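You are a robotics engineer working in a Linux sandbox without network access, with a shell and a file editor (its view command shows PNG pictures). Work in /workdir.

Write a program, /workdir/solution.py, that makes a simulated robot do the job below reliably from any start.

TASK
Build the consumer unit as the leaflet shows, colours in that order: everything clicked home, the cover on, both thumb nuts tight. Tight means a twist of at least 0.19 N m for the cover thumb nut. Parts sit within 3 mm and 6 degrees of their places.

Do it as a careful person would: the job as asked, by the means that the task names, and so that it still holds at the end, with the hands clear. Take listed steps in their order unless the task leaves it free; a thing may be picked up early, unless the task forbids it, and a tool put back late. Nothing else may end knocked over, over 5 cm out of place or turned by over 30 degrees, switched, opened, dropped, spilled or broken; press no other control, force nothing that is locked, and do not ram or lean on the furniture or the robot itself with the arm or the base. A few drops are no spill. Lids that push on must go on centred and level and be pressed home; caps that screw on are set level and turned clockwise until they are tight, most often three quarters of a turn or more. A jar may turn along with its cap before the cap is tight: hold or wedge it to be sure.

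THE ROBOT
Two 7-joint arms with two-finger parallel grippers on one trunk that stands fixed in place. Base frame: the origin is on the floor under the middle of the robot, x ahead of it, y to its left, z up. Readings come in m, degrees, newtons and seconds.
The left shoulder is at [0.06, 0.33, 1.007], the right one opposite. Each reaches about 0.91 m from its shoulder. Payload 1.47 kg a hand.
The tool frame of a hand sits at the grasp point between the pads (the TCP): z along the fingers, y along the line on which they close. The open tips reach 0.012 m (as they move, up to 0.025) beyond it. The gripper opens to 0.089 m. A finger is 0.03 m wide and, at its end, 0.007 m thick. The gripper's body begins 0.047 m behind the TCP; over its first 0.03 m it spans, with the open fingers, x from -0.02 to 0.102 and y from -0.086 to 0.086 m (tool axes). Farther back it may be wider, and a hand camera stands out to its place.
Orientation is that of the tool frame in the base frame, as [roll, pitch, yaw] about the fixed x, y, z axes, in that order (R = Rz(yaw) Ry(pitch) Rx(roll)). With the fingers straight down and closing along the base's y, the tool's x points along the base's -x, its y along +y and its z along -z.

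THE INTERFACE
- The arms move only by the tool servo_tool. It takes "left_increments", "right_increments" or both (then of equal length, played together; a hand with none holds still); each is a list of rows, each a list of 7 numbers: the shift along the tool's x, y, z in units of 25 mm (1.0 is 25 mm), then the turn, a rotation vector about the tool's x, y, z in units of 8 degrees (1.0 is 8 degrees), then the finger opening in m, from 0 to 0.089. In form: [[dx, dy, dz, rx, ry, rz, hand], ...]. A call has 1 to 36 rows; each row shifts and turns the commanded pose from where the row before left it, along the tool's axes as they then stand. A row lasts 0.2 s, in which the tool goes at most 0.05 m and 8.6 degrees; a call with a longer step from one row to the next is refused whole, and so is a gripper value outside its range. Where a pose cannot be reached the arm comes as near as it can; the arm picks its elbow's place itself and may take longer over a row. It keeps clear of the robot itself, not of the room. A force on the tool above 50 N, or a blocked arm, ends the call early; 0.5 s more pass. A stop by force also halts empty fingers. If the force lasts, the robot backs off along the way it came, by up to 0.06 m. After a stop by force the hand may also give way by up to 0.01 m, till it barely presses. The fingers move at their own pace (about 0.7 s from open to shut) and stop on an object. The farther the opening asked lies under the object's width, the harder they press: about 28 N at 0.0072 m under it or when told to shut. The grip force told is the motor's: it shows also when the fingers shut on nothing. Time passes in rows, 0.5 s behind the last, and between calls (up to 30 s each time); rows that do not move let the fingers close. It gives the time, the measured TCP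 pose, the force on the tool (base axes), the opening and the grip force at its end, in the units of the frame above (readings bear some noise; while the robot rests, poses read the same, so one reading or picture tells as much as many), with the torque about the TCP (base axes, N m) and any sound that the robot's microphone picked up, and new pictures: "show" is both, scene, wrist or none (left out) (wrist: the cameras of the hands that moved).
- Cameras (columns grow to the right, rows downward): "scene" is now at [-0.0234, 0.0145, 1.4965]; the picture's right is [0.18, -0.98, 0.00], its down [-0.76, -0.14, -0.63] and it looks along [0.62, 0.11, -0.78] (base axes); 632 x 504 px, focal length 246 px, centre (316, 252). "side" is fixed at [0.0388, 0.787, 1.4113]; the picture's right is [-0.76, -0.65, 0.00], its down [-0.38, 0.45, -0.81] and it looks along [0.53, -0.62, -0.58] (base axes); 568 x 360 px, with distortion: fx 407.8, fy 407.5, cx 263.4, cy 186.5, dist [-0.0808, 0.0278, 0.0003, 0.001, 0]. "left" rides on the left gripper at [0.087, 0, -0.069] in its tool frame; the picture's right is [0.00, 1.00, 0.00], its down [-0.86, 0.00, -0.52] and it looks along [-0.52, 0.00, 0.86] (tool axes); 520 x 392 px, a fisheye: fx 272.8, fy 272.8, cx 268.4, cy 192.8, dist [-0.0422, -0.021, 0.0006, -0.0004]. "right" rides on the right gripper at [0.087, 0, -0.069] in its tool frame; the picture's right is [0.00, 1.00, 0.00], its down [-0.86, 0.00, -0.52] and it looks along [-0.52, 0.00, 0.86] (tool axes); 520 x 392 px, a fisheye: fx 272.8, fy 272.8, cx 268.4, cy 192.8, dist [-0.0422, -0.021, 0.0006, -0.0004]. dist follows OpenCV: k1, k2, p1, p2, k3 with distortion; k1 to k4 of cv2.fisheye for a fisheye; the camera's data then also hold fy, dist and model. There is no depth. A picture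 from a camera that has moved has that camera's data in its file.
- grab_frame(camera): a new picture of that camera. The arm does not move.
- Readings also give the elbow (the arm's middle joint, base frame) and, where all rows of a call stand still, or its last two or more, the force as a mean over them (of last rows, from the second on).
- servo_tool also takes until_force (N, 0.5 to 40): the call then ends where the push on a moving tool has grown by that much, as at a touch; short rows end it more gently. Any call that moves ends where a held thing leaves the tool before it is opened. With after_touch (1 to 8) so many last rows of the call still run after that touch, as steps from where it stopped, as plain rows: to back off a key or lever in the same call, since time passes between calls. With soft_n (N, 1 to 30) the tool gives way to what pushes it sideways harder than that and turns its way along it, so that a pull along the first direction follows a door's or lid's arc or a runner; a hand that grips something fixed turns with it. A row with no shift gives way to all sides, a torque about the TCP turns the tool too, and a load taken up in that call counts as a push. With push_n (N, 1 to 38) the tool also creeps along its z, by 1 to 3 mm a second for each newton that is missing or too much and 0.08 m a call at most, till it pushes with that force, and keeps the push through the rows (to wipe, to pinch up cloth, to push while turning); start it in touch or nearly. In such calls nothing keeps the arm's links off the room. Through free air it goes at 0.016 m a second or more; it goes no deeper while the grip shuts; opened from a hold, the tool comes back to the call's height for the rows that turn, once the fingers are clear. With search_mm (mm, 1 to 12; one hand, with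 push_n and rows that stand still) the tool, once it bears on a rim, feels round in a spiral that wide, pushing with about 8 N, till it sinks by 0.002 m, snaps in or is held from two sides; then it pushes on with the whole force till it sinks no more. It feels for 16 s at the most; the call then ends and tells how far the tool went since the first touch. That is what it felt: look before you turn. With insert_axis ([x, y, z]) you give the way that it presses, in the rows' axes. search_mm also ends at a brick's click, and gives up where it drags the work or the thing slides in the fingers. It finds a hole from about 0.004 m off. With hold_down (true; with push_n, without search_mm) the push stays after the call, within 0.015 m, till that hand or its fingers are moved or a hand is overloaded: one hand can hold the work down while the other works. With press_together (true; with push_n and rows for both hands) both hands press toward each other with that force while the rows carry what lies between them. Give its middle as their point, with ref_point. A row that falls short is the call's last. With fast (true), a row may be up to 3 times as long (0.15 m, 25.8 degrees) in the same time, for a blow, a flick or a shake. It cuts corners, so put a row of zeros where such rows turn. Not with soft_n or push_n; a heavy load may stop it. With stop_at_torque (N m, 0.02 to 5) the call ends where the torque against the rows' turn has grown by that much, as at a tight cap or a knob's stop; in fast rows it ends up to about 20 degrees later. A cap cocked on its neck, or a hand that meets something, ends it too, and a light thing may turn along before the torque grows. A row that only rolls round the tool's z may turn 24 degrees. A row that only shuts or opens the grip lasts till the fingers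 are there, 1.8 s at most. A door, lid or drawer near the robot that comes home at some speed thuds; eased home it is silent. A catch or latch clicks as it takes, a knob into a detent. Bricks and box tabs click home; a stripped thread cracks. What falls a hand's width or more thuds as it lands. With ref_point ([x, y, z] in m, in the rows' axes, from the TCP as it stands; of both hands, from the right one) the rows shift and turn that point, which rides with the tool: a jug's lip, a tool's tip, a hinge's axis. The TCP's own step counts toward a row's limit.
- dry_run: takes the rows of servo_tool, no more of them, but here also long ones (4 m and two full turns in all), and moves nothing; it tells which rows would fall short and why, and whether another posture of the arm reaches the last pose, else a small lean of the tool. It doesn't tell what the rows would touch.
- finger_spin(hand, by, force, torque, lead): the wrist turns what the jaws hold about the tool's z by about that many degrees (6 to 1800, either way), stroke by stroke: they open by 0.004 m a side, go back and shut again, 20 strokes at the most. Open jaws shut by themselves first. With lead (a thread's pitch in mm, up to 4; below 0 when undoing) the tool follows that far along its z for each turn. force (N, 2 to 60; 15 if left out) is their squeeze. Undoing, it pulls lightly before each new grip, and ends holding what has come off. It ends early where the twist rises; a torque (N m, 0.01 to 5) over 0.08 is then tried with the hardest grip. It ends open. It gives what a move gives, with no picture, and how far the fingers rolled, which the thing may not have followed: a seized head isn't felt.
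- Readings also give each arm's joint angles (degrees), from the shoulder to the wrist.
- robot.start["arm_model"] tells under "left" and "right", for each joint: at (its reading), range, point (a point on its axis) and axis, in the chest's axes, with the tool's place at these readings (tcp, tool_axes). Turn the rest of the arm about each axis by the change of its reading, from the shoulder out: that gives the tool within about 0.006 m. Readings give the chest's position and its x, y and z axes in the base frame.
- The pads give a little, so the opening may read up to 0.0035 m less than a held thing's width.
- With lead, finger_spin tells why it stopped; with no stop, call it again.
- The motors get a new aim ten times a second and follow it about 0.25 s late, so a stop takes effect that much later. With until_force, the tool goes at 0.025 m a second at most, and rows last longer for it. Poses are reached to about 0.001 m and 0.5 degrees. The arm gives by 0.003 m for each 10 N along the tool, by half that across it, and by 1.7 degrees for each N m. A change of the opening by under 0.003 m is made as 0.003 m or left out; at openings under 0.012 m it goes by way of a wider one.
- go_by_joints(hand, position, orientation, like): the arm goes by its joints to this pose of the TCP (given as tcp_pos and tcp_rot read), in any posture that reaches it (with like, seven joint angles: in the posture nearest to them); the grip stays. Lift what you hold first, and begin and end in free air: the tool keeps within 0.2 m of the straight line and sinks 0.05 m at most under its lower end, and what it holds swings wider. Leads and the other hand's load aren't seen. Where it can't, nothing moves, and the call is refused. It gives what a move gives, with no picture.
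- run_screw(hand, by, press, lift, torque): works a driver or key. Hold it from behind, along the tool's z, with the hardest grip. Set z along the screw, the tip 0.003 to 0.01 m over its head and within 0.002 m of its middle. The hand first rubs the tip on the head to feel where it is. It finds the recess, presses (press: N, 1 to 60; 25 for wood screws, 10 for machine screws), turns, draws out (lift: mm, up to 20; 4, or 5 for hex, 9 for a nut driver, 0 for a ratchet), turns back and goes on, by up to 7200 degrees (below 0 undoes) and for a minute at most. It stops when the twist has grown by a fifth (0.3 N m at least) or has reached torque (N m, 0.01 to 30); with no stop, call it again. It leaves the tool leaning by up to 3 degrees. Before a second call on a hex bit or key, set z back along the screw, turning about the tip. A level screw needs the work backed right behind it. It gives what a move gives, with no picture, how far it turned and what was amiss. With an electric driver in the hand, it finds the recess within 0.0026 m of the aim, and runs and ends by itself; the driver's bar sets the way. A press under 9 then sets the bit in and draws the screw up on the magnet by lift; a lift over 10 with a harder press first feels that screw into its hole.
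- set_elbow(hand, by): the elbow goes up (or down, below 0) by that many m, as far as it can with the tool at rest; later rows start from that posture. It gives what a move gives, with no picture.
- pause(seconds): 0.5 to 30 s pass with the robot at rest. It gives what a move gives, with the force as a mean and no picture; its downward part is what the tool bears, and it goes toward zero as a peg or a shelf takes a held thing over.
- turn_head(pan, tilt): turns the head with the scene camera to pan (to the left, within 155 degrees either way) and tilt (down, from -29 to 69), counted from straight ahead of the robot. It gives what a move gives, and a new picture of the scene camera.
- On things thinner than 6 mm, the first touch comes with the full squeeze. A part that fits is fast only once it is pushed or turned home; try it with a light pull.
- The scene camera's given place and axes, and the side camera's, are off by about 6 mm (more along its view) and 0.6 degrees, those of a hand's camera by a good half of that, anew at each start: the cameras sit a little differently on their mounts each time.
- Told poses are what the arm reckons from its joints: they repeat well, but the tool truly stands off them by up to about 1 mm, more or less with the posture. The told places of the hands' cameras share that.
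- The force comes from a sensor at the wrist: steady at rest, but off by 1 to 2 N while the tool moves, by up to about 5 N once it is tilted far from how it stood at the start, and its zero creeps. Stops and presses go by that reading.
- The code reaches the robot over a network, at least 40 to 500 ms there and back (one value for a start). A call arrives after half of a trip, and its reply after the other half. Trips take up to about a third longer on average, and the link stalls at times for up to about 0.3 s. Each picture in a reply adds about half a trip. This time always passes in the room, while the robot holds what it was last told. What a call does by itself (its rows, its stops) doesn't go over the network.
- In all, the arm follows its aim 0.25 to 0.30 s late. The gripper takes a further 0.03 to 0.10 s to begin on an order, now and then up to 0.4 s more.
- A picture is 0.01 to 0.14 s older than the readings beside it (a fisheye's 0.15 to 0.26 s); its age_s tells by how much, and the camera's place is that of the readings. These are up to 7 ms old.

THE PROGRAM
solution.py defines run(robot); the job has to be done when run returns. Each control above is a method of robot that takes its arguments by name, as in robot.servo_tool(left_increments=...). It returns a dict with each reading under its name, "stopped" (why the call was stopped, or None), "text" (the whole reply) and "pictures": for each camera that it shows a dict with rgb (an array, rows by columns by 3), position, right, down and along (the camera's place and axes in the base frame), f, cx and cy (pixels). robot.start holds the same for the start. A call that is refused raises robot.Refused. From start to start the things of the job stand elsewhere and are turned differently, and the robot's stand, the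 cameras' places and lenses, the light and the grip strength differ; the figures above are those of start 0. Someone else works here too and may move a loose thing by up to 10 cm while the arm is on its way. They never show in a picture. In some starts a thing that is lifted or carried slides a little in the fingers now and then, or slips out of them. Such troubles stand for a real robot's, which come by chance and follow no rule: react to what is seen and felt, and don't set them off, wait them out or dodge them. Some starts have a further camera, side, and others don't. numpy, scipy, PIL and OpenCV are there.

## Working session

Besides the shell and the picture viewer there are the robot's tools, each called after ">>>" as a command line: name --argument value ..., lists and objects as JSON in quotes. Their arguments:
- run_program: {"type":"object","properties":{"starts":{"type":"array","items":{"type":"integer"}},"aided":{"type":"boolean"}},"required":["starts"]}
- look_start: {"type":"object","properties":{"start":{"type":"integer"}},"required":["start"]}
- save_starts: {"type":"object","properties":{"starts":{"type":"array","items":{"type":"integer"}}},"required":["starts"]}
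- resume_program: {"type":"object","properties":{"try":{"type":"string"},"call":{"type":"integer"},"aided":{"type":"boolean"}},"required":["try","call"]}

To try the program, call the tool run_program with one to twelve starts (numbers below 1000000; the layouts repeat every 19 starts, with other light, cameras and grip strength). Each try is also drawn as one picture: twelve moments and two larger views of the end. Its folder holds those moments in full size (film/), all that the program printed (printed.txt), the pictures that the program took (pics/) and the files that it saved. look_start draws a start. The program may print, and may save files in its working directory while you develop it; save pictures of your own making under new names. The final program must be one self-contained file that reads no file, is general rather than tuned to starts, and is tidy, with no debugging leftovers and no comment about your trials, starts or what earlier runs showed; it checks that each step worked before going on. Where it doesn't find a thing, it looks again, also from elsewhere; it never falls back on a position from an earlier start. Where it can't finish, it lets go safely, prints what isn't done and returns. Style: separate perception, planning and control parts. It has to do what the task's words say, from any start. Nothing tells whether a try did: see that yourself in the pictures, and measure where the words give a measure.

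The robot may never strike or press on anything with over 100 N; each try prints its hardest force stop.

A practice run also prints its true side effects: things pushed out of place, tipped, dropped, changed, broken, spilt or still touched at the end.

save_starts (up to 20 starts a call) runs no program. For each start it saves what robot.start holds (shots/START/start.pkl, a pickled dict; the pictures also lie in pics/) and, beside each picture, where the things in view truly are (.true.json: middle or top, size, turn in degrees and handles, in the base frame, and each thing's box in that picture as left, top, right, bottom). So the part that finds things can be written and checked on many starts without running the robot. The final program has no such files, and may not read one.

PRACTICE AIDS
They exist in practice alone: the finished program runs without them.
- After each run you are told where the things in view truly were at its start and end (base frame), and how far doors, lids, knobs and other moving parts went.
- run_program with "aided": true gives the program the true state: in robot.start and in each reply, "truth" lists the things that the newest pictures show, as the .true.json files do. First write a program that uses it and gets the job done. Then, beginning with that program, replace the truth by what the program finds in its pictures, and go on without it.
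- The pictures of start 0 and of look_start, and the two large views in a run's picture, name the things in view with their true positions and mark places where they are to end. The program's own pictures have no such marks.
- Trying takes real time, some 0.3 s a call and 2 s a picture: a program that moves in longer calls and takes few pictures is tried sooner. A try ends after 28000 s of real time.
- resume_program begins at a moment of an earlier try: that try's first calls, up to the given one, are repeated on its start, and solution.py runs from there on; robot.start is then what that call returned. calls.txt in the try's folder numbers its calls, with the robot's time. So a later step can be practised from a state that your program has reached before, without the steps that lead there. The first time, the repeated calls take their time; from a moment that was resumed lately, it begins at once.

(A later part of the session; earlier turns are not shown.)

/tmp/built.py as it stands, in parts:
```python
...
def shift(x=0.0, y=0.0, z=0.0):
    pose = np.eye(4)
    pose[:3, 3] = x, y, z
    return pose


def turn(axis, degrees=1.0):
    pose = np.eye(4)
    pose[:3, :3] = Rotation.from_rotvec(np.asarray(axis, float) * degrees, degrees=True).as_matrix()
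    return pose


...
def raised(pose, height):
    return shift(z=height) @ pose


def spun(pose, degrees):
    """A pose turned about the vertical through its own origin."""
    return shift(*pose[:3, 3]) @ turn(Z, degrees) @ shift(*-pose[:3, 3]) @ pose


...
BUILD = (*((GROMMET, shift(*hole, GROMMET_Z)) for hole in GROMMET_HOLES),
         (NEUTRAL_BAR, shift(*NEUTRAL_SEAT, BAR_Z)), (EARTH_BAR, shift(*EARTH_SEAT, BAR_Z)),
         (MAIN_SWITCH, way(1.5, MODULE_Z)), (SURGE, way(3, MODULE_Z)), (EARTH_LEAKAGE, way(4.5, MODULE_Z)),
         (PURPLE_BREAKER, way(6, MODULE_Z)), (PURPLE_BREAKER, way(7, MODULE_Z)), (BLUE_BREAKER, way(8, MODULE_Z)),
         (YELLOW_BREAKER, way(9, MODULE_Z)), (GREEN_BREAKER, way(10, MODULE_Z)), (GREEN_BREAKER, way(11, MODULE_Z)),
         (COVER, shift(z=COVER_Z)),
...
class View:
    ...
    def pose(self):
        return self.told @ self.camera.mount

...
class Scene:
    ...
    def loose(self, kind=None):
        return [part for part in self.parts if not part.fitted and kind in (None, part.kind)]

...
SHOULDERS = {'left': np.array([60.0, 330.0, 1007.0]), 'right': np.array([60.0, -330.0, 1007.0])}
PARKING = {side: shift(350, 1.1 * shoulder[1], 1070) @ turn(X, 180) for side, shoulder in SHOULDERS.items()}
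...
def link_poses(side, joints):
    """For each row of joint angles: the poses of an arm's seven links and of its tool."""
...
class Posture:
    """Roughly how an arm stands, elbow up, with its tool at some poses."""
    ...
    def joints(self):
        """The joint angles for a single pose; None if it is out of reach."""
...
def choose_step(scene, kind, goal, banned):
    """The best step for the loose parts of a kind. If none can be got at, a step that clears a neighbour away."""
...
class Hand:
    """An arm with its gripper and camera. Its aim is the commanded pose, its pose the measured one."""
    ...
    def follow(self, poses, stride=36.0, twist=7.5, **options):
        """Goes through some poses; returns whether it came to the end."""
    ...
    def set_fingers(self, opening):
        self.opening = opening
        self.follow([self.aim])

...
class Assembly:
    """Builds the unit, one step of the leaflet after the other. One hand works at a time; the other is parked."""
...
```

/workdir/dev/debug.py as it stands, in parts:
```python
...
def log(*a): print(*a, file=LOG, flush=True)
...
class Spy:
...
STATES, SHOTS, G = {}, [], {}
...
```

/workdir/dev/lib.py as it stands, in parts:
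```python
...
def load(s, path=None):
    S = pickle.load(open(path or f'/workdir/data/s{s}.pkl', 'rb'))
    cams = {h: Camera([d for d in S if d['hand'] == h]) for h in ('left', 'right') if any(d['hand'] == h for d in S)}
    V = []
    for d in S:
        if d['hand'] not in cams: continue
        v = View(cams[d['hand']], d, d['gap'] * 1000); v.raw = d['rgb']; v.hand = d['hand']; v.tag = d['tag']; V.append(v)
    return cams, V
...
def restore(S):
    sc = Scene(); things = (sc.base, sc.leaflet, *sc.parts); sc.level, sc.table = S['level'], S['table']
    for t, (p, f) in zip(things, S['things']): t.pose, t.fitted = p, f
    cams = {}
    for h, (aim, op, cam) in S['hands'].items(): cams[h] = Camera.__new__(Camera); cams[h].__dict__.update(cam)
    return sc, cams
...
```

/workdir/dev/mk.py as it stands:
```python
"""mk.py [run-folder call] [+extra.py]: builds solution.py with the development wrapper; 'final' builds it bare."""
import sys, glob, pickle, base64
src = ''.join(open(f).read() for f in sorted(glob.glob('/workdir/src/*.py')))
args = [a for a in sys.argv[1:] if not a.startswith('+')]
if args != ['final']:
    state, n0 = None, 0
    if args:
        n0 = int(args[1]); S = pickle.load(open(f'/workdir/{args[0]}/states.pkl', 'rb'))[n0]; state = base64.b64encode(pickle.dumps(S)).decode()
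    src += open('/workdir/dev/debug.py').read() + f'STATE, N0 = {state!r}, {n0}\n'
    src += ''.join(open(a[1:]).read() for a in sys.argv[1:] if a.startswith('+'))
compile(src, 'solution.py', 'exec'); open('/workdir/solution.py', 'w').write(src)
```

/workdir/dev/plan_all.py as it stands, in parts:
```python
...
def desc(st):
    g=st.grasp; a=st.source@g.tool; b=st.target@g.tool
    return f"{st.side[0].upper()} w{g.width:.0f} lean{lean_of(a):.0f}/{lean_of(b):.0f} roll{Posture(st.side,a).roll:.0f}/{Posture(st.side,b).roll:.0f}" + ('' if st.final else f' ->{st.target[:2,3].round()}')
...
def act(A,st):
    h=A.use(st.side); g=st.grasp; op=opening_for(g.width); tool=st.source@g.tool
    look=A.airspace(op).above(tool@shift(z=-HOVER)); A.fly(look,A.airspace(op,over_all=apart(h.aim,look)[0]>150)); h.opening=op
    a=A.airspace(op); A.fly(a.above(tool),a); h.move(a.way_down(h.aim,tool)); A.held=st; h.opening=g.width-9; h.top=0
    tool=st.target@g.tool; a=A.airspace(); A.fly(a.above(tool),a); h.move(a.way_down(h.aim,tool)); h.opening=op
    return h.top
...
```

View /workdir/v/a.png

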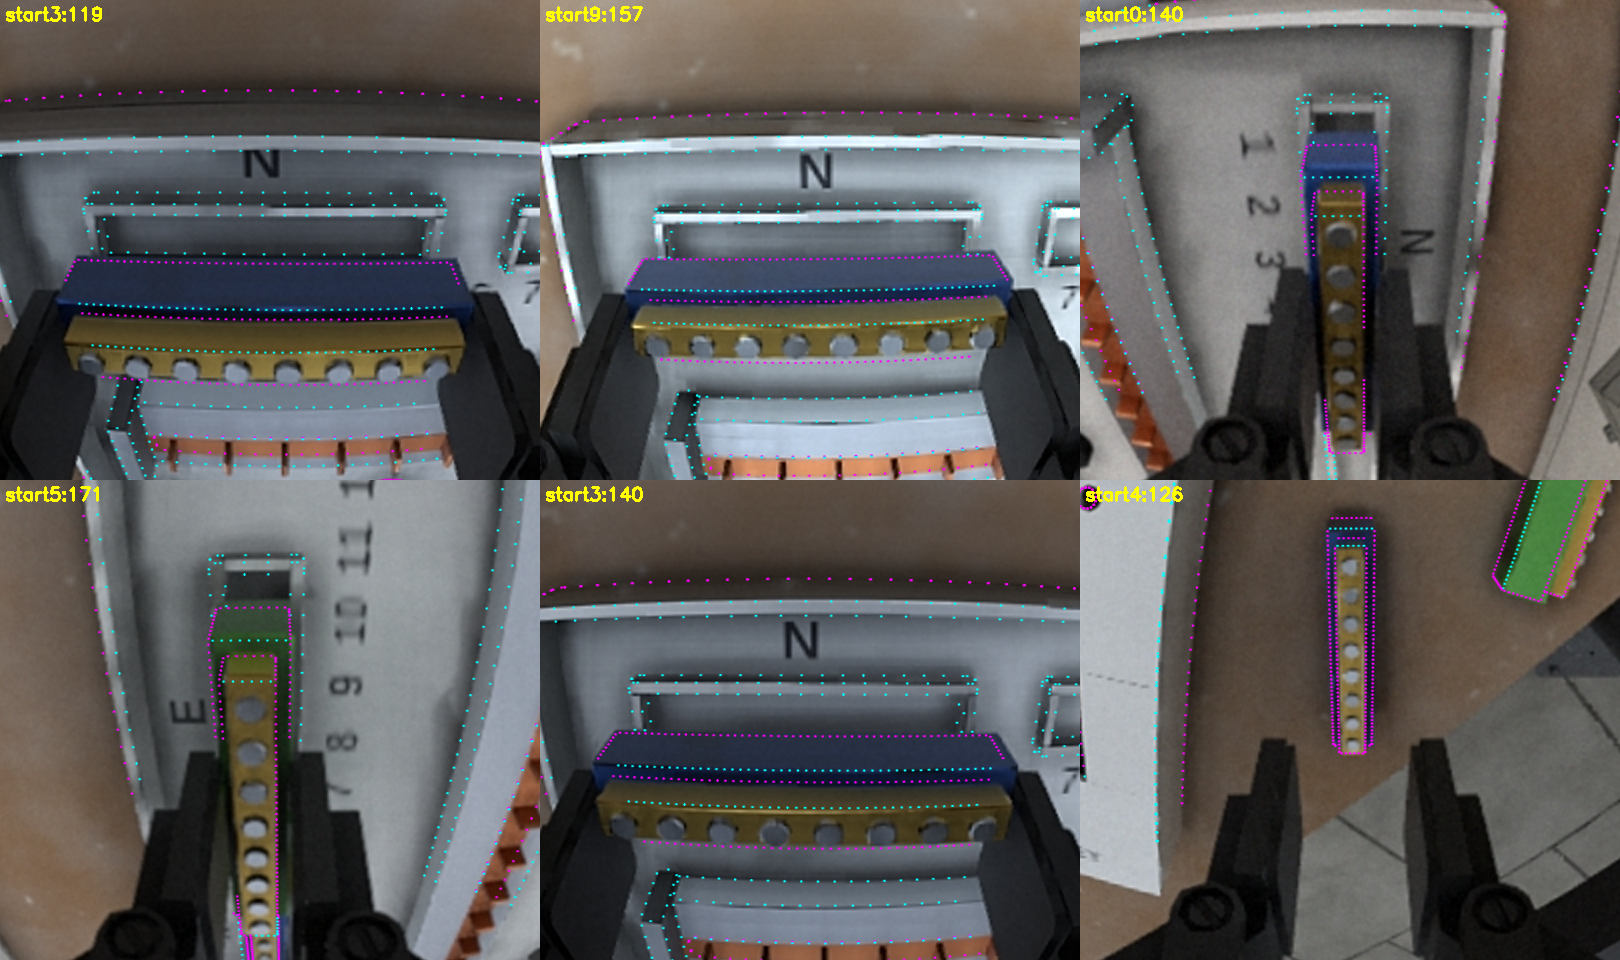

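```bash
cd /workdir; sed -n '/main switch/,$p' runs/018_start0/log.txt | grep -v -E "check #.*\] $|base #" | cut -c1-150 | awk '{ if ($1=="stroke" || $1=="tight") {n++; if (n>14) next}; print }' | head -150
```

```text
#238 t466 main switch r2 [ 885. -255.] right w50 lean 30/30 roll 69/103 -> [552. 100.] tip [ -6.7 -37.6  24.8] c19.3 cpu3.9
#253 t498 main switch r2 [552. 100.] right w45 lean 45/45 roll 4/74 -> [515.  90.] tip [-4.3  0.  62.7] c10.1 cpu3.3
      #263 go_by_joints REFUSED it found no way there; nothing moved
      #264 go_by_joints REFUSED it found no way there; nothing moved
      #265 go_by_joints REFUSED it found no way there; nothing moved
   TROUBLE in swing it found no way there; nothing moved
   found again #279 main switch [515.  90.] -> (array([516.5,  91.1, 757.6]), 2)
#279 t538 main switch r2 [554. 101.] right w82 lean 45/45 roll 7/71 -> [515.  90.] tip [-5.8  0.  32. ] c10.2 cpu3.0
      #289 go_by_joints REFUSED it found no way there; nothing moved
      #290 go_by_joints REFUSED it found no way there; nothing moved
      #291 go_by_joints REFUSED it found no way there; nothing moved
   TROUBLE in swing it found no way there; nothing moved
   found again #304 main switch [516.5  91.1] -> (array([517.2,  92.8, 757.6]), 2)
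#304 t584 main switch r2 [554. 103.] left w45 lean 60/30 roll 10/20 -> [515.  90.] tip [-0.   0.  58.4] c10.2 cpu3.1
#319 t613 main switch r0 [515.  90.] left w45 lean 0/0 roll 28/-81 FINAL tip [ 0.  0. 50.] c3.2 cpu0.5
   inhand [-1.2  0.4  0.8 -0.3 -0.8 -0.5] 0.78 153
     feel 39.0 False [0.1 1.3 0.8]  gap 44.8
     feel 39.0 False [-0.2  1.7  0.7]  gap 44.8
     feel 39.0 False [-0.6  1.6  0.7]  gap 44.8
     feel 39.0 False [-0.8  0.5  0.9]  gap 44.8
     feel 39.0 False [-0.1  0.6  0.8]  gap 44.8
     feel 39.0 False [2.8 5.  8.7]  gap 44.8
     feel 39.0 False [0.7 1.7 0.7]  gap 44.8
   TROUBLE in click_home the part does not click home
     feel 5 False [ 144.3 -167.9   -8.6]  gap 44.8
     feel 3 True [ 144.1 -167.8  -14.1]  gap 44.8
   found again #368 main switch [515.  90.] -> (array([515.2,  89.6, 778.5]), 0)
#368 t722 main switch r0 [515.  90.] left w45 lean 0/0 roll 27/-80 FINAL tip [14.3  0.  50. ] c3.8 cpu0.6
   inhand [-1.1  0.2  1.2 -0.4 -1.  -0.2] 0.87 159
     feel 39.0 False [0.3 0.9 0.9]  gap 44.8
     feel 39.0 False [0.8 1.8 0.4]  gap 44.8
     feel 39.0 False [ 0.   0.2 -0.3] CLICK gap 44.8
#392 t775 surge module r1 [ 736. -288.] right w82 lean 0/0 roll 105/-43 -> [549.  90.] tip [ 7.3  0.  32.2] c17.2 cpu3.8
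#407 t806 surge module r1 [549.  90.] left w82 lean 60/30 roll 13/19 -> [515.  90.] tip [-5.7  0.  21.4] c11.0 cpu3.2
      #418 go_by_joints REFUSED it found no way there; nothing moved
      #419 go_by_joints REFUSED it found no way there; nothing moved
#426 t839 surge module r0 [515.  90.] left w45 lean 0/0 roll 29/102 FINAL tip [13.  0. 50.] c3.8 cpu0.4
   inhand [ 0.6  0.7 -2.1  0.8 -0.5  0.4] 0.77 224
     feel 39.0 False [2.9 0.9 6.5]  gap 44.8
     feel 39.0 False [1.2 4.8 6.5]  gap 44.8
      #449 servo_tool ['heard: pop']
     feel 39.0 False [-0.8  1.4  7. ] CLICK gap 44.8
#452 t894 earth leakage module r2 [ 604. -235.] right w82 lean 30/60 roll -68/-2 -> [515.  90.] tip [-8.3  0.  23.1] c11.0 cpu4.6
      #464 go_by_joints REFUSED it found no way there; nothing moved
      #466 go_by_joints REFUSED it found no way there; nothing moved
#472 t927 earth leakage module r0 [515.  90.] left w45 lean 0/0 roll 43/104 FINAL tip [ 2.9  0.  50. ] c3.3 cpu0.5
   inhand [ 0.5 -0.4 -0.7 -0.1 -0.4 -0.3] 0.98 106
     feel 39.0 False [-0.8 -0.4 -0.1] CLICK gap 44.8
#488 t961 purple breaker r0 [598. -38.] left w45 lean 0/0 roll -68/-73 FINAL tip [13.  0. 50.] c3.8 cpu4.4
   inhand [-0.2  0.1 -0.9  0.1 -0.1 -0.1] 0.76 136
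     feel 39.0 False [ 0.4  0.2 -0.2] CLICK gap 44.8
#503 t996 purple breaker r0 [ 654. -140.] right w45 lean 0/0 roll 71/-43 -> [515.  90.] tip [ 0.  0. 50.] c8.3 cpu3.7
#517 t1024 purple breaker r0 [515.  90.] left w45 lean 0/0 roll 29/108 FINAL tip [13.  0. 50.] c3.8 cpu0.4
   inhand [-0.1 -0.5 -0.7 -0.2 -0.1  0.1] 0.96 200
     feel 39.0 False [ 0.4  0.4 -0.2] CLICK gap 44.8
#534 t1058 blue breaker r0 [ 769. -136.] right w18 lean 20/20 roll -35/69 -> [515.  90.] tip [-0.   5.6 33.3] c9.0 cpu4.1
#550 t1093 blue breaker r0 [515.  90.] left w45 lean 0/0 roll 27/-70 FINAL tip [13.  0. 50.] c3.8 cpu0.4
   inhand [-0.4  0.1 -0.2  0.3  0.2  0.1] 0.85 168
     feel 39.0 False [ 0.6  0.1 -0.5] CLICK gap 44.8
#567 t1128 yellow breaker r0 [ 705. -194.] right w45 lean 0/0 roll -111/-51 -> [515.   0.] tip [ 0.  0. 50.] c8.5 cpu4.2
#581 t1155 yellow breaker r0 [515.   0.] left w45 lean 0/0 roll 20/-69 FINAL tip [13.  0. 50.] c3.8 cpu0.3
   inhand [-1.   0.1  0.2  0.3  0.5 -0.2] 0.84 160
     feel 39.0 False [ 0.7  0.3 -0.1] CLICK gap 44.8
#597 t1188 green breaker r0 [ 535. -146.] left w45 lean 0/0 roll -43/-67 FINAL tip [13.  0. 50.] c4.2 cpu1.6
   inhand [-0.7  0.1  0.1  0.2  0.6  0.1] 0.87 149
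     feel 39.0 False [ 0.9  0.3 -0.5] CLICK gap 44.8
#612 t1218 green breaker r0 [ 585. -103.] left w45 lean 0/0 roll -55/-66 FINAL tip [13.  0. 50.] c4.6 cpu0.4
   inhand [-0.3  0.2 -0.2  0.2  0.5  0.1] 0.91 148
     feel 39.0 False [ 0.6 -0.3 -0.5] CLICK gap 44.8
#628 t1249 cover r0 [676. 469.] left w28 lean 0/0 roll 55/-28 -> [650. 510.] tip [-131.2  -10.    12.5] c9.4 cpu0.7
#642 t1271 cover r0 [650. 510.] left w28 lean 0/0 roll -5/28 FINAL tip [131.2 -12.9  27. ] c5.0 cpu0.1
   inhand [-0.8 -0.1 -0.  -0.   0.6 -0.2] 0.93 123
     feel 6 True [-0.3  0.   1.5]  gap 27.3
#660 t1297 thumb nut r0 [458. 389.] left w23 lean 0/0 roll -8/-52 FINAL tip [0.  0.  3.5] c3.8 cpu2.5
   picked gap 24.8
   inhand [-2.  -0.2  0.2 -0.   2.5 -0. ] 0.94 66
     feel 6 True [-0.1  0.1  9.9]  gap 24.8
     feel 6 True [-0.4  0.8 10.4]  gap 24.8
     feel 6 True [-1.1  0.6 10. ]  gap 24.8
     feel 6 True [-0.7 -0.6  9.9]  gap 24.8
     feel 6 True [ 0.3 -0.1  9.7]  gap 24.8
     feel 6 True [ 0.1  0.5 10. ]  gap 24.8
     feel 6 True [ 0.6  0.5 10.2]  gap 24.8
   TROUBLE in lower_over the part does not go down to its place
     feel 5 False [-133.3 -164.1  -62.6]  gap 24.8
     feel 3 True [-133.6 -163.5  -68.2]  gap 24.8
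   found again #719 thumb nut [458.  388.7] -> (array([458.8, 388.5, 747. ]), 0)
#719 t1381 thumb nut r0 [459. 389.] left w23 lean 0/0 roll 7/-52 FINAL tip [0.  0.  3.5] c3.8 cpu2.3
   picked gap 24.1
   inhand [-1.1 -0.3 -0.  -0.   2.8 -0. ] 0.97 61
     feel 6 True [0.2 0.8 9.4]  gap 23.1
     feel 6 True [-0.1  1.2  9.4]  gap 23.1
     feel 6 True [-0.9  0.6  9.4]  gap 23.1
     feel 6 True [-1.1 -0.1  8.9]  gap 23.1
     feel 6 True [ 0.3 -0.1  9.3]  gap 23.1
     feel 6 True [0.2 0.2 9.2]  gap 23.1
     feel 6 True [0.5 0.8 9.5]  gap 23.1
   TROUBLE in lower_over the part does not go down to its place
     feel 5 False [-133.1 -164.1  -63. ]  gap 23.1
     feel 3 True [-133.4 -163.8  -68.6]  gap 23.1
   found again #777 thumb nut [458.8 388.5] -> (array([459.1, 388.2, 747. ]), 0)
#777 t1459 thumb nut r0 [459. 388.] left w23 lean 0/0 roll 22/-52 FINAL tip [0.  0.  3.5] c3.8 cpu2.6
   picked gap 24.8
   inhand [-1.7 -0.4  0.3 -0.1  2.8 -0. ] 0.89 65
     feel 6 True [ 0.   0.6 10.1]  gap 24.8
     feel 6 True [-0.2  1.2  9.8]  gap 24.8
     feel 6 True [-0.6  0.7  9.9]  gap 24.8
     feel 6 True [-0.5 -0.1  9.7]  gap 24.8
     feel 6 True [ 0.5 -0.7  9.7]  gap 24.8
     feel 6 True [1.1 0.  9.9]  gap 24.8
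     feel 6 True [1.3 0.3 9.8]  gap 24.8
   TROUBLE in lower_over the part does not go down to its place
     feel 5 False [-132.8 -163.1  -62.4]  gap 24.8
     feel 3 True [-132.8 -162.8  -68.3]  gap 24.8
   found again #835 thumb nut [459.1 388.2] -> (array([459.4, 387.5, 747. ]), 0)
#835 t1538 thumb nut r0 [459. 388.] left w23 lean 0/0 roll 37/-52 FINAL tip [0.  0.  3.5] c3.8 cpu2.9
   picked gap 24.8
   inhand [-1.8 -0.3 -0.4 -0.   3.1 -0. ] 0.98 66
     feel 6 True [ 0.1 -0.1  9.6]  gap 24.8
     feel 6 True [-0.1  1.2  9.7]  gap 24.8
     feel 6 True [-1.   0.3  9.6]  gap 24.8
     feel 6 True [-0.6 -0.2  8.9]  gap 24.8
     feel 6 True [-0.4  0.   9. ]  gap 24.8
     feel 6 True [ 0.4 -0.5  9. ]  gap 24.8
     feel 6 True [0.5 0.5 9. ]  gap 24.8
   TROUBLE in lower_over the part does not go down to its place
     feel 5 False [-132.  -162.7  -63.2]  gap 24.8
     feel 3 True [-132.2 -162.4  -68.2]  gap 24.8
   found again #896 thumb nut [459.4 387.5] -> (array([460.2, 386.9, 747. ]), 0)
#896 t1623 thumb nut r0 [460. 387.] left w23 lean 0/0 roll 52/-52 FINAL tip [0.  0.  3.5] c3.8 cpu2.8
   inhand [-1.7 -0.3  0.1 -0.   3.2  0. ] 0.95 60
     feel 6 True [-0.3 -0.1  9. ]  gap 23.1
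     feel 6 True [0.2 0.5 9.1]  gap 23.1
     feel 6 True [-0.9  0.7  9. ]  gap 23.1
     feel 6 True [-0.6 -0.2  8.6]  gap 23.1
     feel 6 True [ 0.1 -0.6  8.8]  gap 23.1
     feel 6 True [0.2 0.2 8.7]  gap 23.1
     feel 6 True [0.1 0.5 8.9]  gap 23.1
   TROUBLE in lower_over the part does not go down to its place
     feel 5 False [-131.6 -162.4  -62.6]  gap 23.1
     feel 3 True [-131.6 -161.8  -68.8]  gap 23.1
   found again #955 thumb nut [460.2 386.9] -> (array([460.5, 386.4, 747. ]), 0)
#955 t1706 thumb nut r0 [460. 386.] left w23 lean 0/0 roll 67/-52 FINAL tip [0.  0.  3.5] c3.8 cpu2.5
   picked gap 24.8
   inhand [-1.9 -0.2  0.4 -0.   2.6  0. ] 0.92 65
     feel 6 True [-0.4  0.5  9. ]  gap 24.8
     feel 6 True [-0.1  1.1  9.3]  gap 24.8
     feel 6 True [-0.6  0.5  9.3]  gap 24.8
     feel 6 True [-0.5  0.6  8.6]  gap 24.8
     feel 6 True [-0.6 -0.   8.6]  gap 24.8
```

```bash
cd /workdir; for s in 5 6; do echo == $s; sed -n '/ cover /,$p' runs/018_start$s/log.txt | grep -v -E "check #.*\] $|base #" | cut -c1-190 | head -48; done
```

```text
== 5
#584 t1186 cover r0 [675. 482.] left w60 lean 0/0 roll 33/-107 -> [620. 485.] tip [  0.  -64.8  12.5] c8.3 cpu0.8
   picked gap 59.2
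#599 t1211 cover r0 [620. 485.] left w28 lean 0/0 roll -2/33 FINAL tip [131.2 -12.9  27. ] c4.0 cpu0.1
   inhand [-1.1 -0.2  0.8 -0.3  0.6 -0.3] 0.99 112
     feel 6 True [ 0.2 -0.1  9.7]  gap 27.2
     feel 6 True [ 0.4  0.2 -0.2]  gap 27.2
#621 t1248 thumb nut r0 [505.  23.] left w23 lean 0/0 roll 35/-46 FINAL tip [0.  0.  3.5] c3.8 cpu2.9
   picked gap 24.8
   inhand [-0.8 -0.2 -1.6  0.   4.4 -0. ] 0.9 68
     feel 6 True [ 0.9 -0.9  3.9]  gap 24.8
stroke 0.041 [ 1.1  0.7 -0.2] [ 0.5 -5.  -0.5] 3.670711535150531
stroke 0.025 [ 1.   1.3 -0.2] [ 2.9 -5.8 -0.2] 3.470711535150599
stroke 0.041 [ 1.4  2.4 -0. ] [ 5.2 -4.7 -0.1] 3.470711535150599
stroke 0.022 [ 1.3  3.3 -0. ] [ 8.7 -6.2 -0.4] 3.2707115351506673
stroke 0.044 [2.2 6.6 1.1] [ 8.5 -2.3 -0.3] 4.1707115351506445
stroke 0.022 [2.  5.2 0.8] [12.1 -4.9 -0.4] 3.670711535150531
      #662 servo_tool ['stopped in row 22 (left hand): the torque grew by the amount asked; the commanded pose is now the measured one']
tight -0.049 stopped in row 22 (left hand): the torque grew by the amount asked; the commande (np.float64(6.3655321851358835), np.float64(81.92673511879931)) [ 2.1 -0.5 -0.4]
tight -0.022 None (np.float64(6.406246951218893), np.float64(83.42659975643622)) [ 0.8 -0.2  0. ]
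tight -0.014 None (np.float64(6.441273166075295), np.float64(84.92646831217654)) [ 1.1 -0.4 -0.3]
tight -0.007 None (np.float64(6.466838485690081), np.float64(86.32634897967141)) [ 3.4 -0.9 -0.3]
tight -0.008 None (np.float64(6.5946948375192), np.float64(87.72015603348778)) [ 3.5 -1.1 -0.5]
tight -0.008 None (np.float64(6.62721661031252), np.float64(89.22001369227569)) [ 3.4 -1.3 -0.3]
tight -0.007 None (np.float64(6.696267617113434), np.float64(90.61988420796068)) [ 3.3 -1.2 -0.5]
tight -0.006 None (np.float64(6.679071791798813), np.float64(92.3139331487599)) [ 3.1 -1.4 -0.2]
tight -0.007 None (np.float64(6.705967491719813), np.float64(93.81377790976735)) [ 3.2 -1.1 -0.4]
tight -0.007 None (np.float64(6.682065548915512), np.float64(95.22723814310022)) [ 3.4 -0.8 -0.4]
tight 0.003 None (np.float64(6.679820356866164), np.float64(96.72027316536028)) [ 3.5 -0.6 -0.4]
tight -0.009 None (np.float64(6.725325270944419), np.float64(98.11335308044926)) [ 3.8 -0.7 -0.4]
tight -0.029 None (np.float64(6.8102863375928), np.float64(99.82693009073554)) [ 3.7 -1.  -0.4]
tight -0.0 None (np.float64(6.777905281132551), np.float64(101.5130363217363)) [ 3.9 -1.3 -0.6]
tight -0.022 None (np.float64(6.831544481301767), np.float64(102.91398982326741)) [ 4.1 -1.6 -0.5]
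stroke -0.017 [3.9 5.6 0.7] [ 3.3 -1.2 -0.6] 3.3707115351505763
stroke 0.008 [ 6.1  5.  -0.4] [ 3.6 -1.3 -0.6] 3.670711535150531
stroke 0.021 [ 6.1  5.5 -0.4] [ 6.4  0.3 -0.5] 3.470711535150599
stroke 0.023 [ 6.5  6.4 -0.1] [ 8.  -0.5 -0.4] 3.570711535150622
stroke 0.004 [6.3 6.  0.4] [ 8.1 -4.4 -0.3] 3.87071153515069
stroke -0.003 [6.1 5.8 0.9] [ 8.  -4.1 -0.4] 4.1707115351506445
      #701 servo_tool ['stopped in row 23 (left hand): the torque grew by the amount asked; the commanded pose is now the measured one']
tight -0.019 stopped in row 23 (left hand): the torque grew by the amount asked; the commande (np.float64(9.694567748361804), np.float64(87.68978266794238)) [ 1.5 -1.  -0.1]
tight 0.014 None (np.float64(9.826179563534234), np.float64(89.08961062641328)) [ 1.1 -1.1 -0.1]
tight 0.025 None (np.float64(9.887075413693726), np.float64(90.58943097225261)) [ 0.9 -1.  -0.4]
tight 0.025 None (np.float64(9.680083598074813), np.float64(91.98926744605753)) [ 1.  -0.9 -0.3]
tight 0.014 None (np.float64(9.753177630237383), np.float64(93.48909646734235)) [ 1.1 -0.5 -0.6]
tight 0.015 None (np.float64(9.961837951293036), np.float64(94.98892964899366)) [ 1.1 -0.2 -0.3]
tight 0.026 None (np.float64(10.109766384791712), np.float64(96.3887775242866)) [ 0.9 -0.4 -0.5]
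tight 0.013 None (np.float64(10.194500074859661), np.float64(98.18858674602448)) [ 1.3 -0.4 -0.5]
tight 0.024 None (np.float64(10.283398620959833), np.float64(99.58844192014357)) [ 1.1 -0.5 -0.6]
== 6
#620 t1411 cover r0 [697. 526.] left w28 lean 0/0 roll -40/28 FINAL tip [131.2 -12.9  27. ] c5.0 cpu0.6
   inhand [-0.4 -0.  -0.7  0.1 -0.1 -0. ] 0.86 175
     feel 6 True [0.4 0.2 0. ]  gap 27.2
#640 t1447 thumb nut r0 [518. 253.] left w23 lean 0/0 roll 10/-52 FINAL tip [0.  0.  3.5] c3.8 cpu3.4
   inhand [-1.2 -0.1  1.  -0.   2.2  0. ] 0.82 61
     feel 6 True [-0.5  0.9  6.5]  gap 23.2
stroke 0.001 [-0.2 -0.2 -0.2] [-3.   5.3  1.2] 6.3014634932352465
stroke -0.007 [-0.3  0.4  1.5] [-0.8  4.2  1.2] 7.80146349323536
stroke -0.019 [-0.5  0.1  3. ] [0.5 5.4 0.9] 9.101463493235315
stroke 0.017 [-0.3  0.3  5.3] [-0.7  7.3  1.2] 11.201463493235337
stroke 0.019 [-2.2 -7.5  9. ] [-2.2  0.7  7. ] 14.701463493235337
stroke 0.04 [-2.7 -9.1  9.6] [-1.6  0.   4.1] 15.101463493235315
stroke -0.009 [-2.5 -9.7  9.8] [ 0.5 -0.3  0.6] 15.101463493235315
stroke -0.009 [ -3.4 -11.4  11.2] [ 0.6 -0.1  0.4] 16.30146349323536
stroke -0.008 [ -4.1 -12.7  12.4] [ 0.6 -0.1  0.4] 17.30146349323536
stroke -0.012 [ -3.5 -13.5  14.4] [ 0.7 -0.2  0.4] 19.101463493235315
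stroke -0.008 [ -4.5 -14.4  15.5] [ 0.7 -0.5  0.6] 20.001463493235292
stroke -0.016 [ -4.8 -16.3  17.7] [0.4 0.  0.5] 22.001463493235292
stroke -0.001 [ -5.7 -16.9  18.3] [ 0.7 -0.1  0.3] 22.40146349323527
stroke -0.01 [ -6.3 -18.5  20.3] [ 0.7 -0.3  0.4] 24.201463493235337
stroke -0.021 [ -6.4 -19.6  22. ] [ 0.5 -0.1  0.3] 25.701463493235337
stroke -0.014 [ -6.9 -20.2  23.2] [ 0.4 -0.3  0.2] 26.701463493235337
stroke -0.01 [ -7.6 -22.2  24.4] [ 0.5 -0.3  0.3] 27.701463493235337
stroke -0.015 [ -8.1 -23.1  25.6] [ 0.5 -0.3  0.4] 28.701463493235337
stroke -0.013 [ -8.9 -24.3  27.7] [ 0.6 -0.4  0.4] 30.601463493235315
stroke -0.008 [ -9.1 -25.1  28.8] [ 0.6 -0.2  0.2] 31.501463493235292
stroke -0.007 [ -9.8 -26.8  30.7] [ 0.7 -0.5  0.5] 33.20146349323534
stroke -0.008 [-10.4 -27.6  32. ] [ 0.7 -0.3  0.4] 34.30146349323536
stroke 0.001 [-11.1 -29.1  33.7] [ 0.5 -0.4  0.5] 35.80146349323536
stroke -0.015 [-11.2 -30.2  35.6] [ 0.5 -0.7  0.3] 37.50146349323529
stroke -0.001 [-11.8 -31.4  36.8] [ 0.4 -0.7  0.6] 38.50146349323529
stroke -0.008 [-12.3 -32.7  38.5] [ 0.  -0.5  0.5] 40.001463493235406
stroke 0.002 [-13.4 -34.4  39.7] [ 0.3 -0.6  0.6] 41.001463493235406
stroke -0.009 [-13.4 -34.9  41.5] [ 0.5 -0.3  0.4] 42.601463493235315
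stroke 0.005 [-14.3 -37.1  42.6] [ 0.3 -0.7  0.3] 43.50146349323529
stroke -0.021 [-14.7 -37.7  44.6] [ 0.2 -0.6  0.5] 45.30146349323536
stroke -0.0 [-14.8 -38.7  46.3] [ 0.3 -0.6  0.3] 46.80146349323536
stroke -0.025 [-15.  -40.5  47.9] [ 0.3 -0.6  0.6] 48.20146349323534
stroke -0.032 [-16.3 -40.5  49. ] [ 0.1 -0.8  0.4] 49.101463493235315
stroke -0.007 [-16.5 -42.1  51.2] [ 0.3 -0.7  0.4] 51.101463493235315
stroke 0.005 [-17.  -43.   52.4] [ 0.3 -0.8  0.8] 52.101463493235315
stroke 0.0 [-17.6 -44.6  53.2] [ 0.2 -0.6  0.5] 52.70146349323534
stroke -0.04 [-18.3 -45.6  55.1] [ 0.  -0.7  0.3] 54.40146349323538
stroke 0.012 [-19.4 -47.1  56.9] [ 0.2 -0.8  0.4] 56.001463493235406
stroke -0.022 [-19.7 -48.   58. ] [ 0.1 -0.5  0.3] 56.90146349323538
stroke -0.025 [-19.8 -49.4  60.2] [-0.1 -0.7  0.2] 58.90146349323538
   TROUBLE in screw_down the nut does not get tight
   TROUBLE in find_again there is no way through the air
```

```bash
cd /workdir; export OMP_NUM_THREADS=1 OPENBLAS_NUM_THREADS=1; grep -h -B3 REFUSED runs/018*/log.txt | grep -E "^#|REFUSED" | cut -c1-110 | head -40; cat > /tmp/t.py <<'EOF'
exec(open('dev/plan_all.py').read().split('for s in map')[0])
class F2(Fake):
    def swing(s,t,j):
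        L=link_poses(s.side,np.linspace(s.joints,j,9))
        print('swing',s.joints.round(),j.round(),'tcp z',L[:,7,2,3].round(),'wrist',L[[0,4,8],4,:3,3].round().tolist()); s.aim,s.joints=t,j
for run,n in (('018_start0',253),('018_start0',407),('018_start0',452),('018_start3',90)):
    S=pickle.load(open(f'runs/{run}/states.pkl','rb'))[n]; sc,_=restore(S)
    A=Assembly.__new__(Assembly); A.scene=sc; A.hands={h:F2(h) for h in SHOULDERS}; A.hand=A.held=None
    kind,place=BUILD[18-len(sc.loose())]; st=choose_step(sc,kind,sc.base.pose@place,[]); print(run,n,desc(st)); act(A,st)
EOF
python /tmp/t.py
cat > dev/x_drift.py <<'EOF'

def run(robot):
    spy = G['spy'] = Spy(robot, 0); A = Assembly(spy); h = A.hands['left']; Hand.swing = Hand.swing
    for side, x in A.hands.items(): x.swing(PARKING[side], Posture(side, PARKING[side]).joints())
    p = shift(620, 250, 950) @ turn(Z, -20) @ turn(X, 180)
    for name, opt, fingers, sink in (('plain', {}, 0, 0), ('sink', {}, 0, 0.8), ('torque', dict(stop_at_torque=0.12), 0, 0), ('fingers', {}, 1, 0), ('until', dict(until_force=10), 0, 0)):
        h.swing(p, Posture('left', p).joints()); out = []
        for k in range(4):
            h.follow([raised(spun(h.aim, -90), -sink)], **opt); out.append((h.pose - h.aim)[:3, 3])
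            if fingers: h.set_fingers(34)
            h.follow([raised(spun(h.aim, 90), sink)]); out.append((h.pose - h.aim)[:3, 3])
            if fingers: h.set_fingers(14)
        log(name, *out, spy.clock)
EOF
python dev/mk.py +dev/x_drift.py
```

```text
#203 t401 earth bar r1 [521. 170.] left w80 lean 60/30 roll -14/21 -> [515. 180.] tip [0.  9.  5.2] c20.8 cpu1
      #215 go_by_joints REFUSED it found no way there; nothing moved
#253 t498 main switch r2 [552. 100.] right w45 lean 45/45 roll 4/74 -> [515.  90.] tip [-4.3  0.  62.7] c10.1 
      #263 go_by_joints REFUSED it found no way there; nothing moved
      #264 go_by_joints REFUSED it found no way there; nothing moved
      #265 go_by_joints REFUSED it found no way there; nothing moved
#279 t538 main switch r2 [554. 101.] right w82 lean 45/45 roll 7/71 -> [515.  90.] tip [-5.8  0.  32. ] c10.2 
      #289 go_by_joints REFUSED it found no way there; nothing moved
      #290 go_by_joints REFUSED it found no way there; nothing moved
      #291 go_by_joints REFUSED it found no way there; nothing moved
#407 t806 surge module r1 [549.  90.] left w82 lean 60/30 roll 13/19 -> [515.  90.] tip [-5.7  0.  21.4] c11.0
      #418 go_by_joints REFUSED it found no way there; nothing moved
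      #419 go_by_joints REFUSED it found no way there; nothing moved
#452 t894 earth leakage module r2 [ 604. -235.] right w82 lean 30/60 roll -68/-2 -> [515.  90.] tip [-8.3  0. 
      #464 go_by_joints REFUSED it found no way there; nothing moved
      #466 go_by_joints REFUSED it found no way there; nothing moved
#90 t198 neutral bar r1 [530. 236.] left w80 lean 60/30 roll 15/-56 -> [520. 230.] tip [0.  9.  5.2] c17.3 cpu
      #102 go_by_joints REFUSED it found no way there; nothing moved
#285 t593 surge module r1 [ 715. -484.] right w45 lean 45/45 roll -118/-63 -> [485. 175.] tip [-4.4  0.  56.8]
      #294 go_by_joints REFUSED it found no way there; nothing moved
#445 t903 earth leakage module r2 [ 548. -421.] right w45 lean 60/30 roll 15/-103 FINAL tip [-0.   0.  58.4] c
      #457 go_by_joints REFUSED it found no way there; nothing moved
#159 t347 earth bar r1 [526. 103.] left w80 lean 60/30 roll 10/-72 -> [515. 100.] tip [0.  9.  5.2] c19.4 cpu2
      #171 go_by_joints REFUSED it found no way there; nothing moved
#194 t414 main switch r2 [ 518. -252.] right w82 lean 30/60 roll -66/-4 -> [515. 100.] tip [-8.3  0.  23.1] c1
      #205 go_by_joints REFUSED it found no way there; nothing moved
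#460 t1057 earth leakage module r2 [515. 138.] left w82 lean 30/60 roll -41/14 -> [515. 100.] tip [-8.3  0.  2
      #471 go_by_joints REFUSED it found no way there; nothing moved
018_start0 253 R w45 lean45/45 roll4/74 ->[515.  90.]
swing [ -6. -37.   0. 132.  -0.  84.  -6.] [ 53.  10.  -3. 131. -90.  24. 117.] tcp z [1070. 1054. 1042. 1030. 1014.  992.  960.  919.  869.] wrist [[274.0, -354.0, 1317.0], [359.0, -210.0, 1209.0], [300.0, -37.0, 1068.0]]
swing [  54.   17.   -3.  129. -101.   24.  130.] [ 75.  36. -12. 115.  86. -27. -41.] tcp z [820. 803. 801. 810. 823. 835. 840. 834. 817.] wrist [[307.0, -26.0, 1029.0], [287.0, 25.0, 992.0], [255.0, 72.0, 951.0]]
swing [ 73.  31. -11. 110. 105. -29. -64.] [ 54.  23.  -3. 114. -73.  34. -69.] tcp z [868. 895. 910. 909. 895. 875. 858. 853. 868.] wrist [[266.0, 94.0, 1019.0], [310.0, 59.0, 1040.0], [347.0, 19.0, 1062.0]]
018_start0 407 L w82 lean60/30 roll13/19 ->[515.  90.]
swing [ -6. -37.  -0. 132.   0.  84.  -6.] [ 62.  23.  -1. 149.  65. -56.  -9.] tcp z [1070. 1042. 1015.  986.  954.  919.  889.  870.  871.] wrist [[274.0, 354.0, 1317.0], [344.0, 186.0, 1124.0], [202.0, 79.0, 930.0]]
swing [ 60.  38.  -1. 146.  57. -62.   5.] [ 52.  41.  -2. 138.  50. -58.   1.] tcp z [799. 798. 797. 796. 795. 794. 794. 793. 793.] wrist [[202.0, 96.0, 857.0], [232.0, 92.0, 853.0], [263.0, 91.0, 850.0]]
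swing [ 57.  14.  -4. 139.  71. -46. -29.] [ 22.  38.   0.  68.  11. 103.  22.] tcp z [942. 919. 907. 902. 901. 902. 907. 919. 942.] wrist [[267.0, 53.0, 1008.0], [447.0, 30.0, 1091.0], [590.0, 118.0, 1191.0]]
018_start0 452 R w82 lean30/60 roll-68/-2 ->[515.  90.]
swing [ -6. -37.   0. 132.  -0.  84.  -6.] [ -8.  18.   1. 114.  38.  52.  69.] tcp z [1070. 1056. 1039. 1020.  997.  971.  941.  907.  870.] wrist [[274.0, -354.0, 1317.0], [406.0, -370.0, 1237.0], [503.0, -383.0, 1097.0]]
swing [ -8.  23.   2. 115.  41.  47.  65.] [ -4.  25.   2. 115.  44.  44.  66.] tcp z [823. 821. 820. 818. 816. 814. 813. 811. 809.] wrist [[506.0, -379.0, 1053.0], [509.0, -363.0, 1046.0], [512.0, -346.0, 1038.0]]
swing [ -3.  15.   0. 112.  37.  55.  76.] [ 68.  31.  -5. 116.  72. -41. -34.] tcp z [913. 904. 897. 892. 890. 890. 893. 901. 913.] wrist [[506.0, -356.0, 1136.0], [453.0, -105.0, 1058.0], [263.0, 67.0, 982.0]]
018_start3 90 L w80 lean60/30 roll15/-56 ->[520. 230.]
swing [ -6. -37.  -0. 132.   0.  84.  -6.] [ 40.  -1.  -0. 150. -90.  55. 144.] tcp z [1070. 1039. 1014.  994.  975.  955.  931.  902.  867.] wrist [[274.0, 354.0, 1317.0], [334.0, 247.0, 1182.0], [281.0, 143.0, 1044.0]]
swing [ 40.   3.   0. 150. -92.  55. 148.] [  30.    7.    0.  145. -101.   50.  147.] tcp z [849. 849. 849. 849. 849. 849. 849. 849. 849.] wrist [[284.0, 140.0, 1028.0], [310.0, 154.0, 1028.0], [336.0, 171.0, 1028.0]]
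swing [  30.   12.    0.  144. -104.   51.  152.] [ 20.   6.  -3. 142. -64.  24. -75.] tcp z [821. 815. 810. 807. 806. 806. 809. 814. 821.] wrist [[340.0, 167.0, 1003.0], [361.0, 198.0, 1023.0], [377.0, 232.0, 1045.0]]
```

>>> run_program --starts '[6]'

```text
start 6: the program ran to its end; ended at 154 s after 56 calls; force stops 0; side effects: none; picture: runs/019_start6/film.png
truly, at the start (base frame, m): consumer unit cover middle [0.698, 0.526, 0.761], turned -121.0 degrees; main switch module middle [0.504, -0.288, 0.758], turned -114.0 degrees; surge module middle [0.747, -0.282, 0.749], turned 112.0 degrees; earth leakage module middle [0.881, -0.118, 0.758], turned -78.0 degrees; purple breaker middle [0.628, -0.123, 0.778], turned -76.0 degrees; purple breaker middle [0.502, -0.075, 0.778], turned -74.0 degrees; blue breaker middle [0.748, -0.197, 0.778], turned -99.0 degrees; yellow breaker middle [0.643, -0.174, 0.778], turned -99.0 degrees; green breaker middle [0.655, -0.078, 0.778], turned -91.0 degrees; green breaker middle [0.522, -0.154, 0.778], turned -91.0 degrees; neutral bar middle [0.52, 0.069, 0.747], turned 155.0 degrees; earth bar middle [0.457, 0.17, 0.747], turned -119.0 degrees; cable grommet middle [0.559, -0.019, 0.751], turned 107.0 degrees; cable grommet middle [0.748, -0.1, 0.751], turned -45.0 degrees; blanking plate middle [0.641, -0.26, 0.75], turned -111.0 degrees; cover thumb nut middle [0.519, 0.253, 0.747], turned -49.0 degrees
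truly, at the end (base frame, m): consumer unit cover middle [0.698, 0.526, 0.761], turned -121.0 degrees; main switch module middle [0.504, -0.288, 0.758], turned -114.0 degrees; surge module middle [0.747, -0.282, 0.749], turned 112.0 degrees; earth leakage module middle [0.881, -0.118, 0.758], turned -78.0 degrees; purple breaker middle [0.628, -0.123, 0.778], turned -76.0 degrees; purple breaker middle [0.502, -0.075, 0.778], turned -74.0 degrees; blue breaker middle [0.748, -0.197, 0.778], turned -99.0 degrees; yellow breaker middle [0.643, -0.174, 0.778], turned -99.0 degrees; green breaker middle [0.655, -0.078, 0.778], turned -91.0 degrees; green breaker middle [0.522, -0.154, 0.778], turned -91.0 degrees; neutral bar middle [0.52, 0.069, 0.747], turned 155.0 degrees; earth bar middle [0.457, 0.17, 0.747], turned -119.0 degrees; cable grommet middle [0.559, -0.019, 0.751], turned 107.0 degrees; cable grommet middle [0.748, -0.1, 0.751], turned -45.0 degrees; blanking plate middle [0.641, -0.26, 0.75], turned -111.0 degrees; cover thumb nut middle [0.519, 0.253, 0.747], turned -49.0 degrees
```

```bash
cd /workdir && cut -c1-220 runs/019*/log.txt
```

```text
plain [ 0.3 -0.3  0.2] [ 0.  -0.2  0.2] [-0.2 -0.3  0.1] [-0.1 -0.4  0.1] [ 0.1 -0.3  0.3] [-0.1 -0.3  0. ] [-0.2  0.1  0.3] [ 0.  -0.2  0.2] 36.7
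sink [ 0.  -0.2 -0.3] [ 0.1 -0.4 -0.3] [-0.1  0.3 -0.1] [-0.3  0.5 -0.2] [-0.2 -0.1 -0.2] [-0.1  0.5 -0.2] [ 0.2  0.5 -0.3] [ 0.2  0.2 -0.1] 63.4
torque [ 0.4 -0.3  0. ] [-0.1  0.2 -0.1] [-0.2 -0.3  0.1] [-0.3 -0.  -0.3] [-0.2  0.4  0.1] [-0.1  0.4  0.2] [-0.1  0.3 -0.3] [-0.2 -0.1  0.4] 90.2
fingers [0.3 0.4 0.2] [-0.1  0.3  0. ] [-0.  -0.2  0.4] [-0.3  0.2 -0.2] [ 0.1 -0.4 -0.2] [-0.  -0.4 -0.2] [ 0.1 -0.5  0. ] [-0.  -0.4 -0.1] 127.2
until [0.1 0.3 0.2] [-0.1  0.4  0.1] [ 0.2 -0.3  0.3] [-0.1  0.1  0.4] [-0.1  0.1  0. ] [-0.3 -0.4 -0.1] [0.4 0.1 0.3] [ 0.3 -0.2  0.5] 153.9
```

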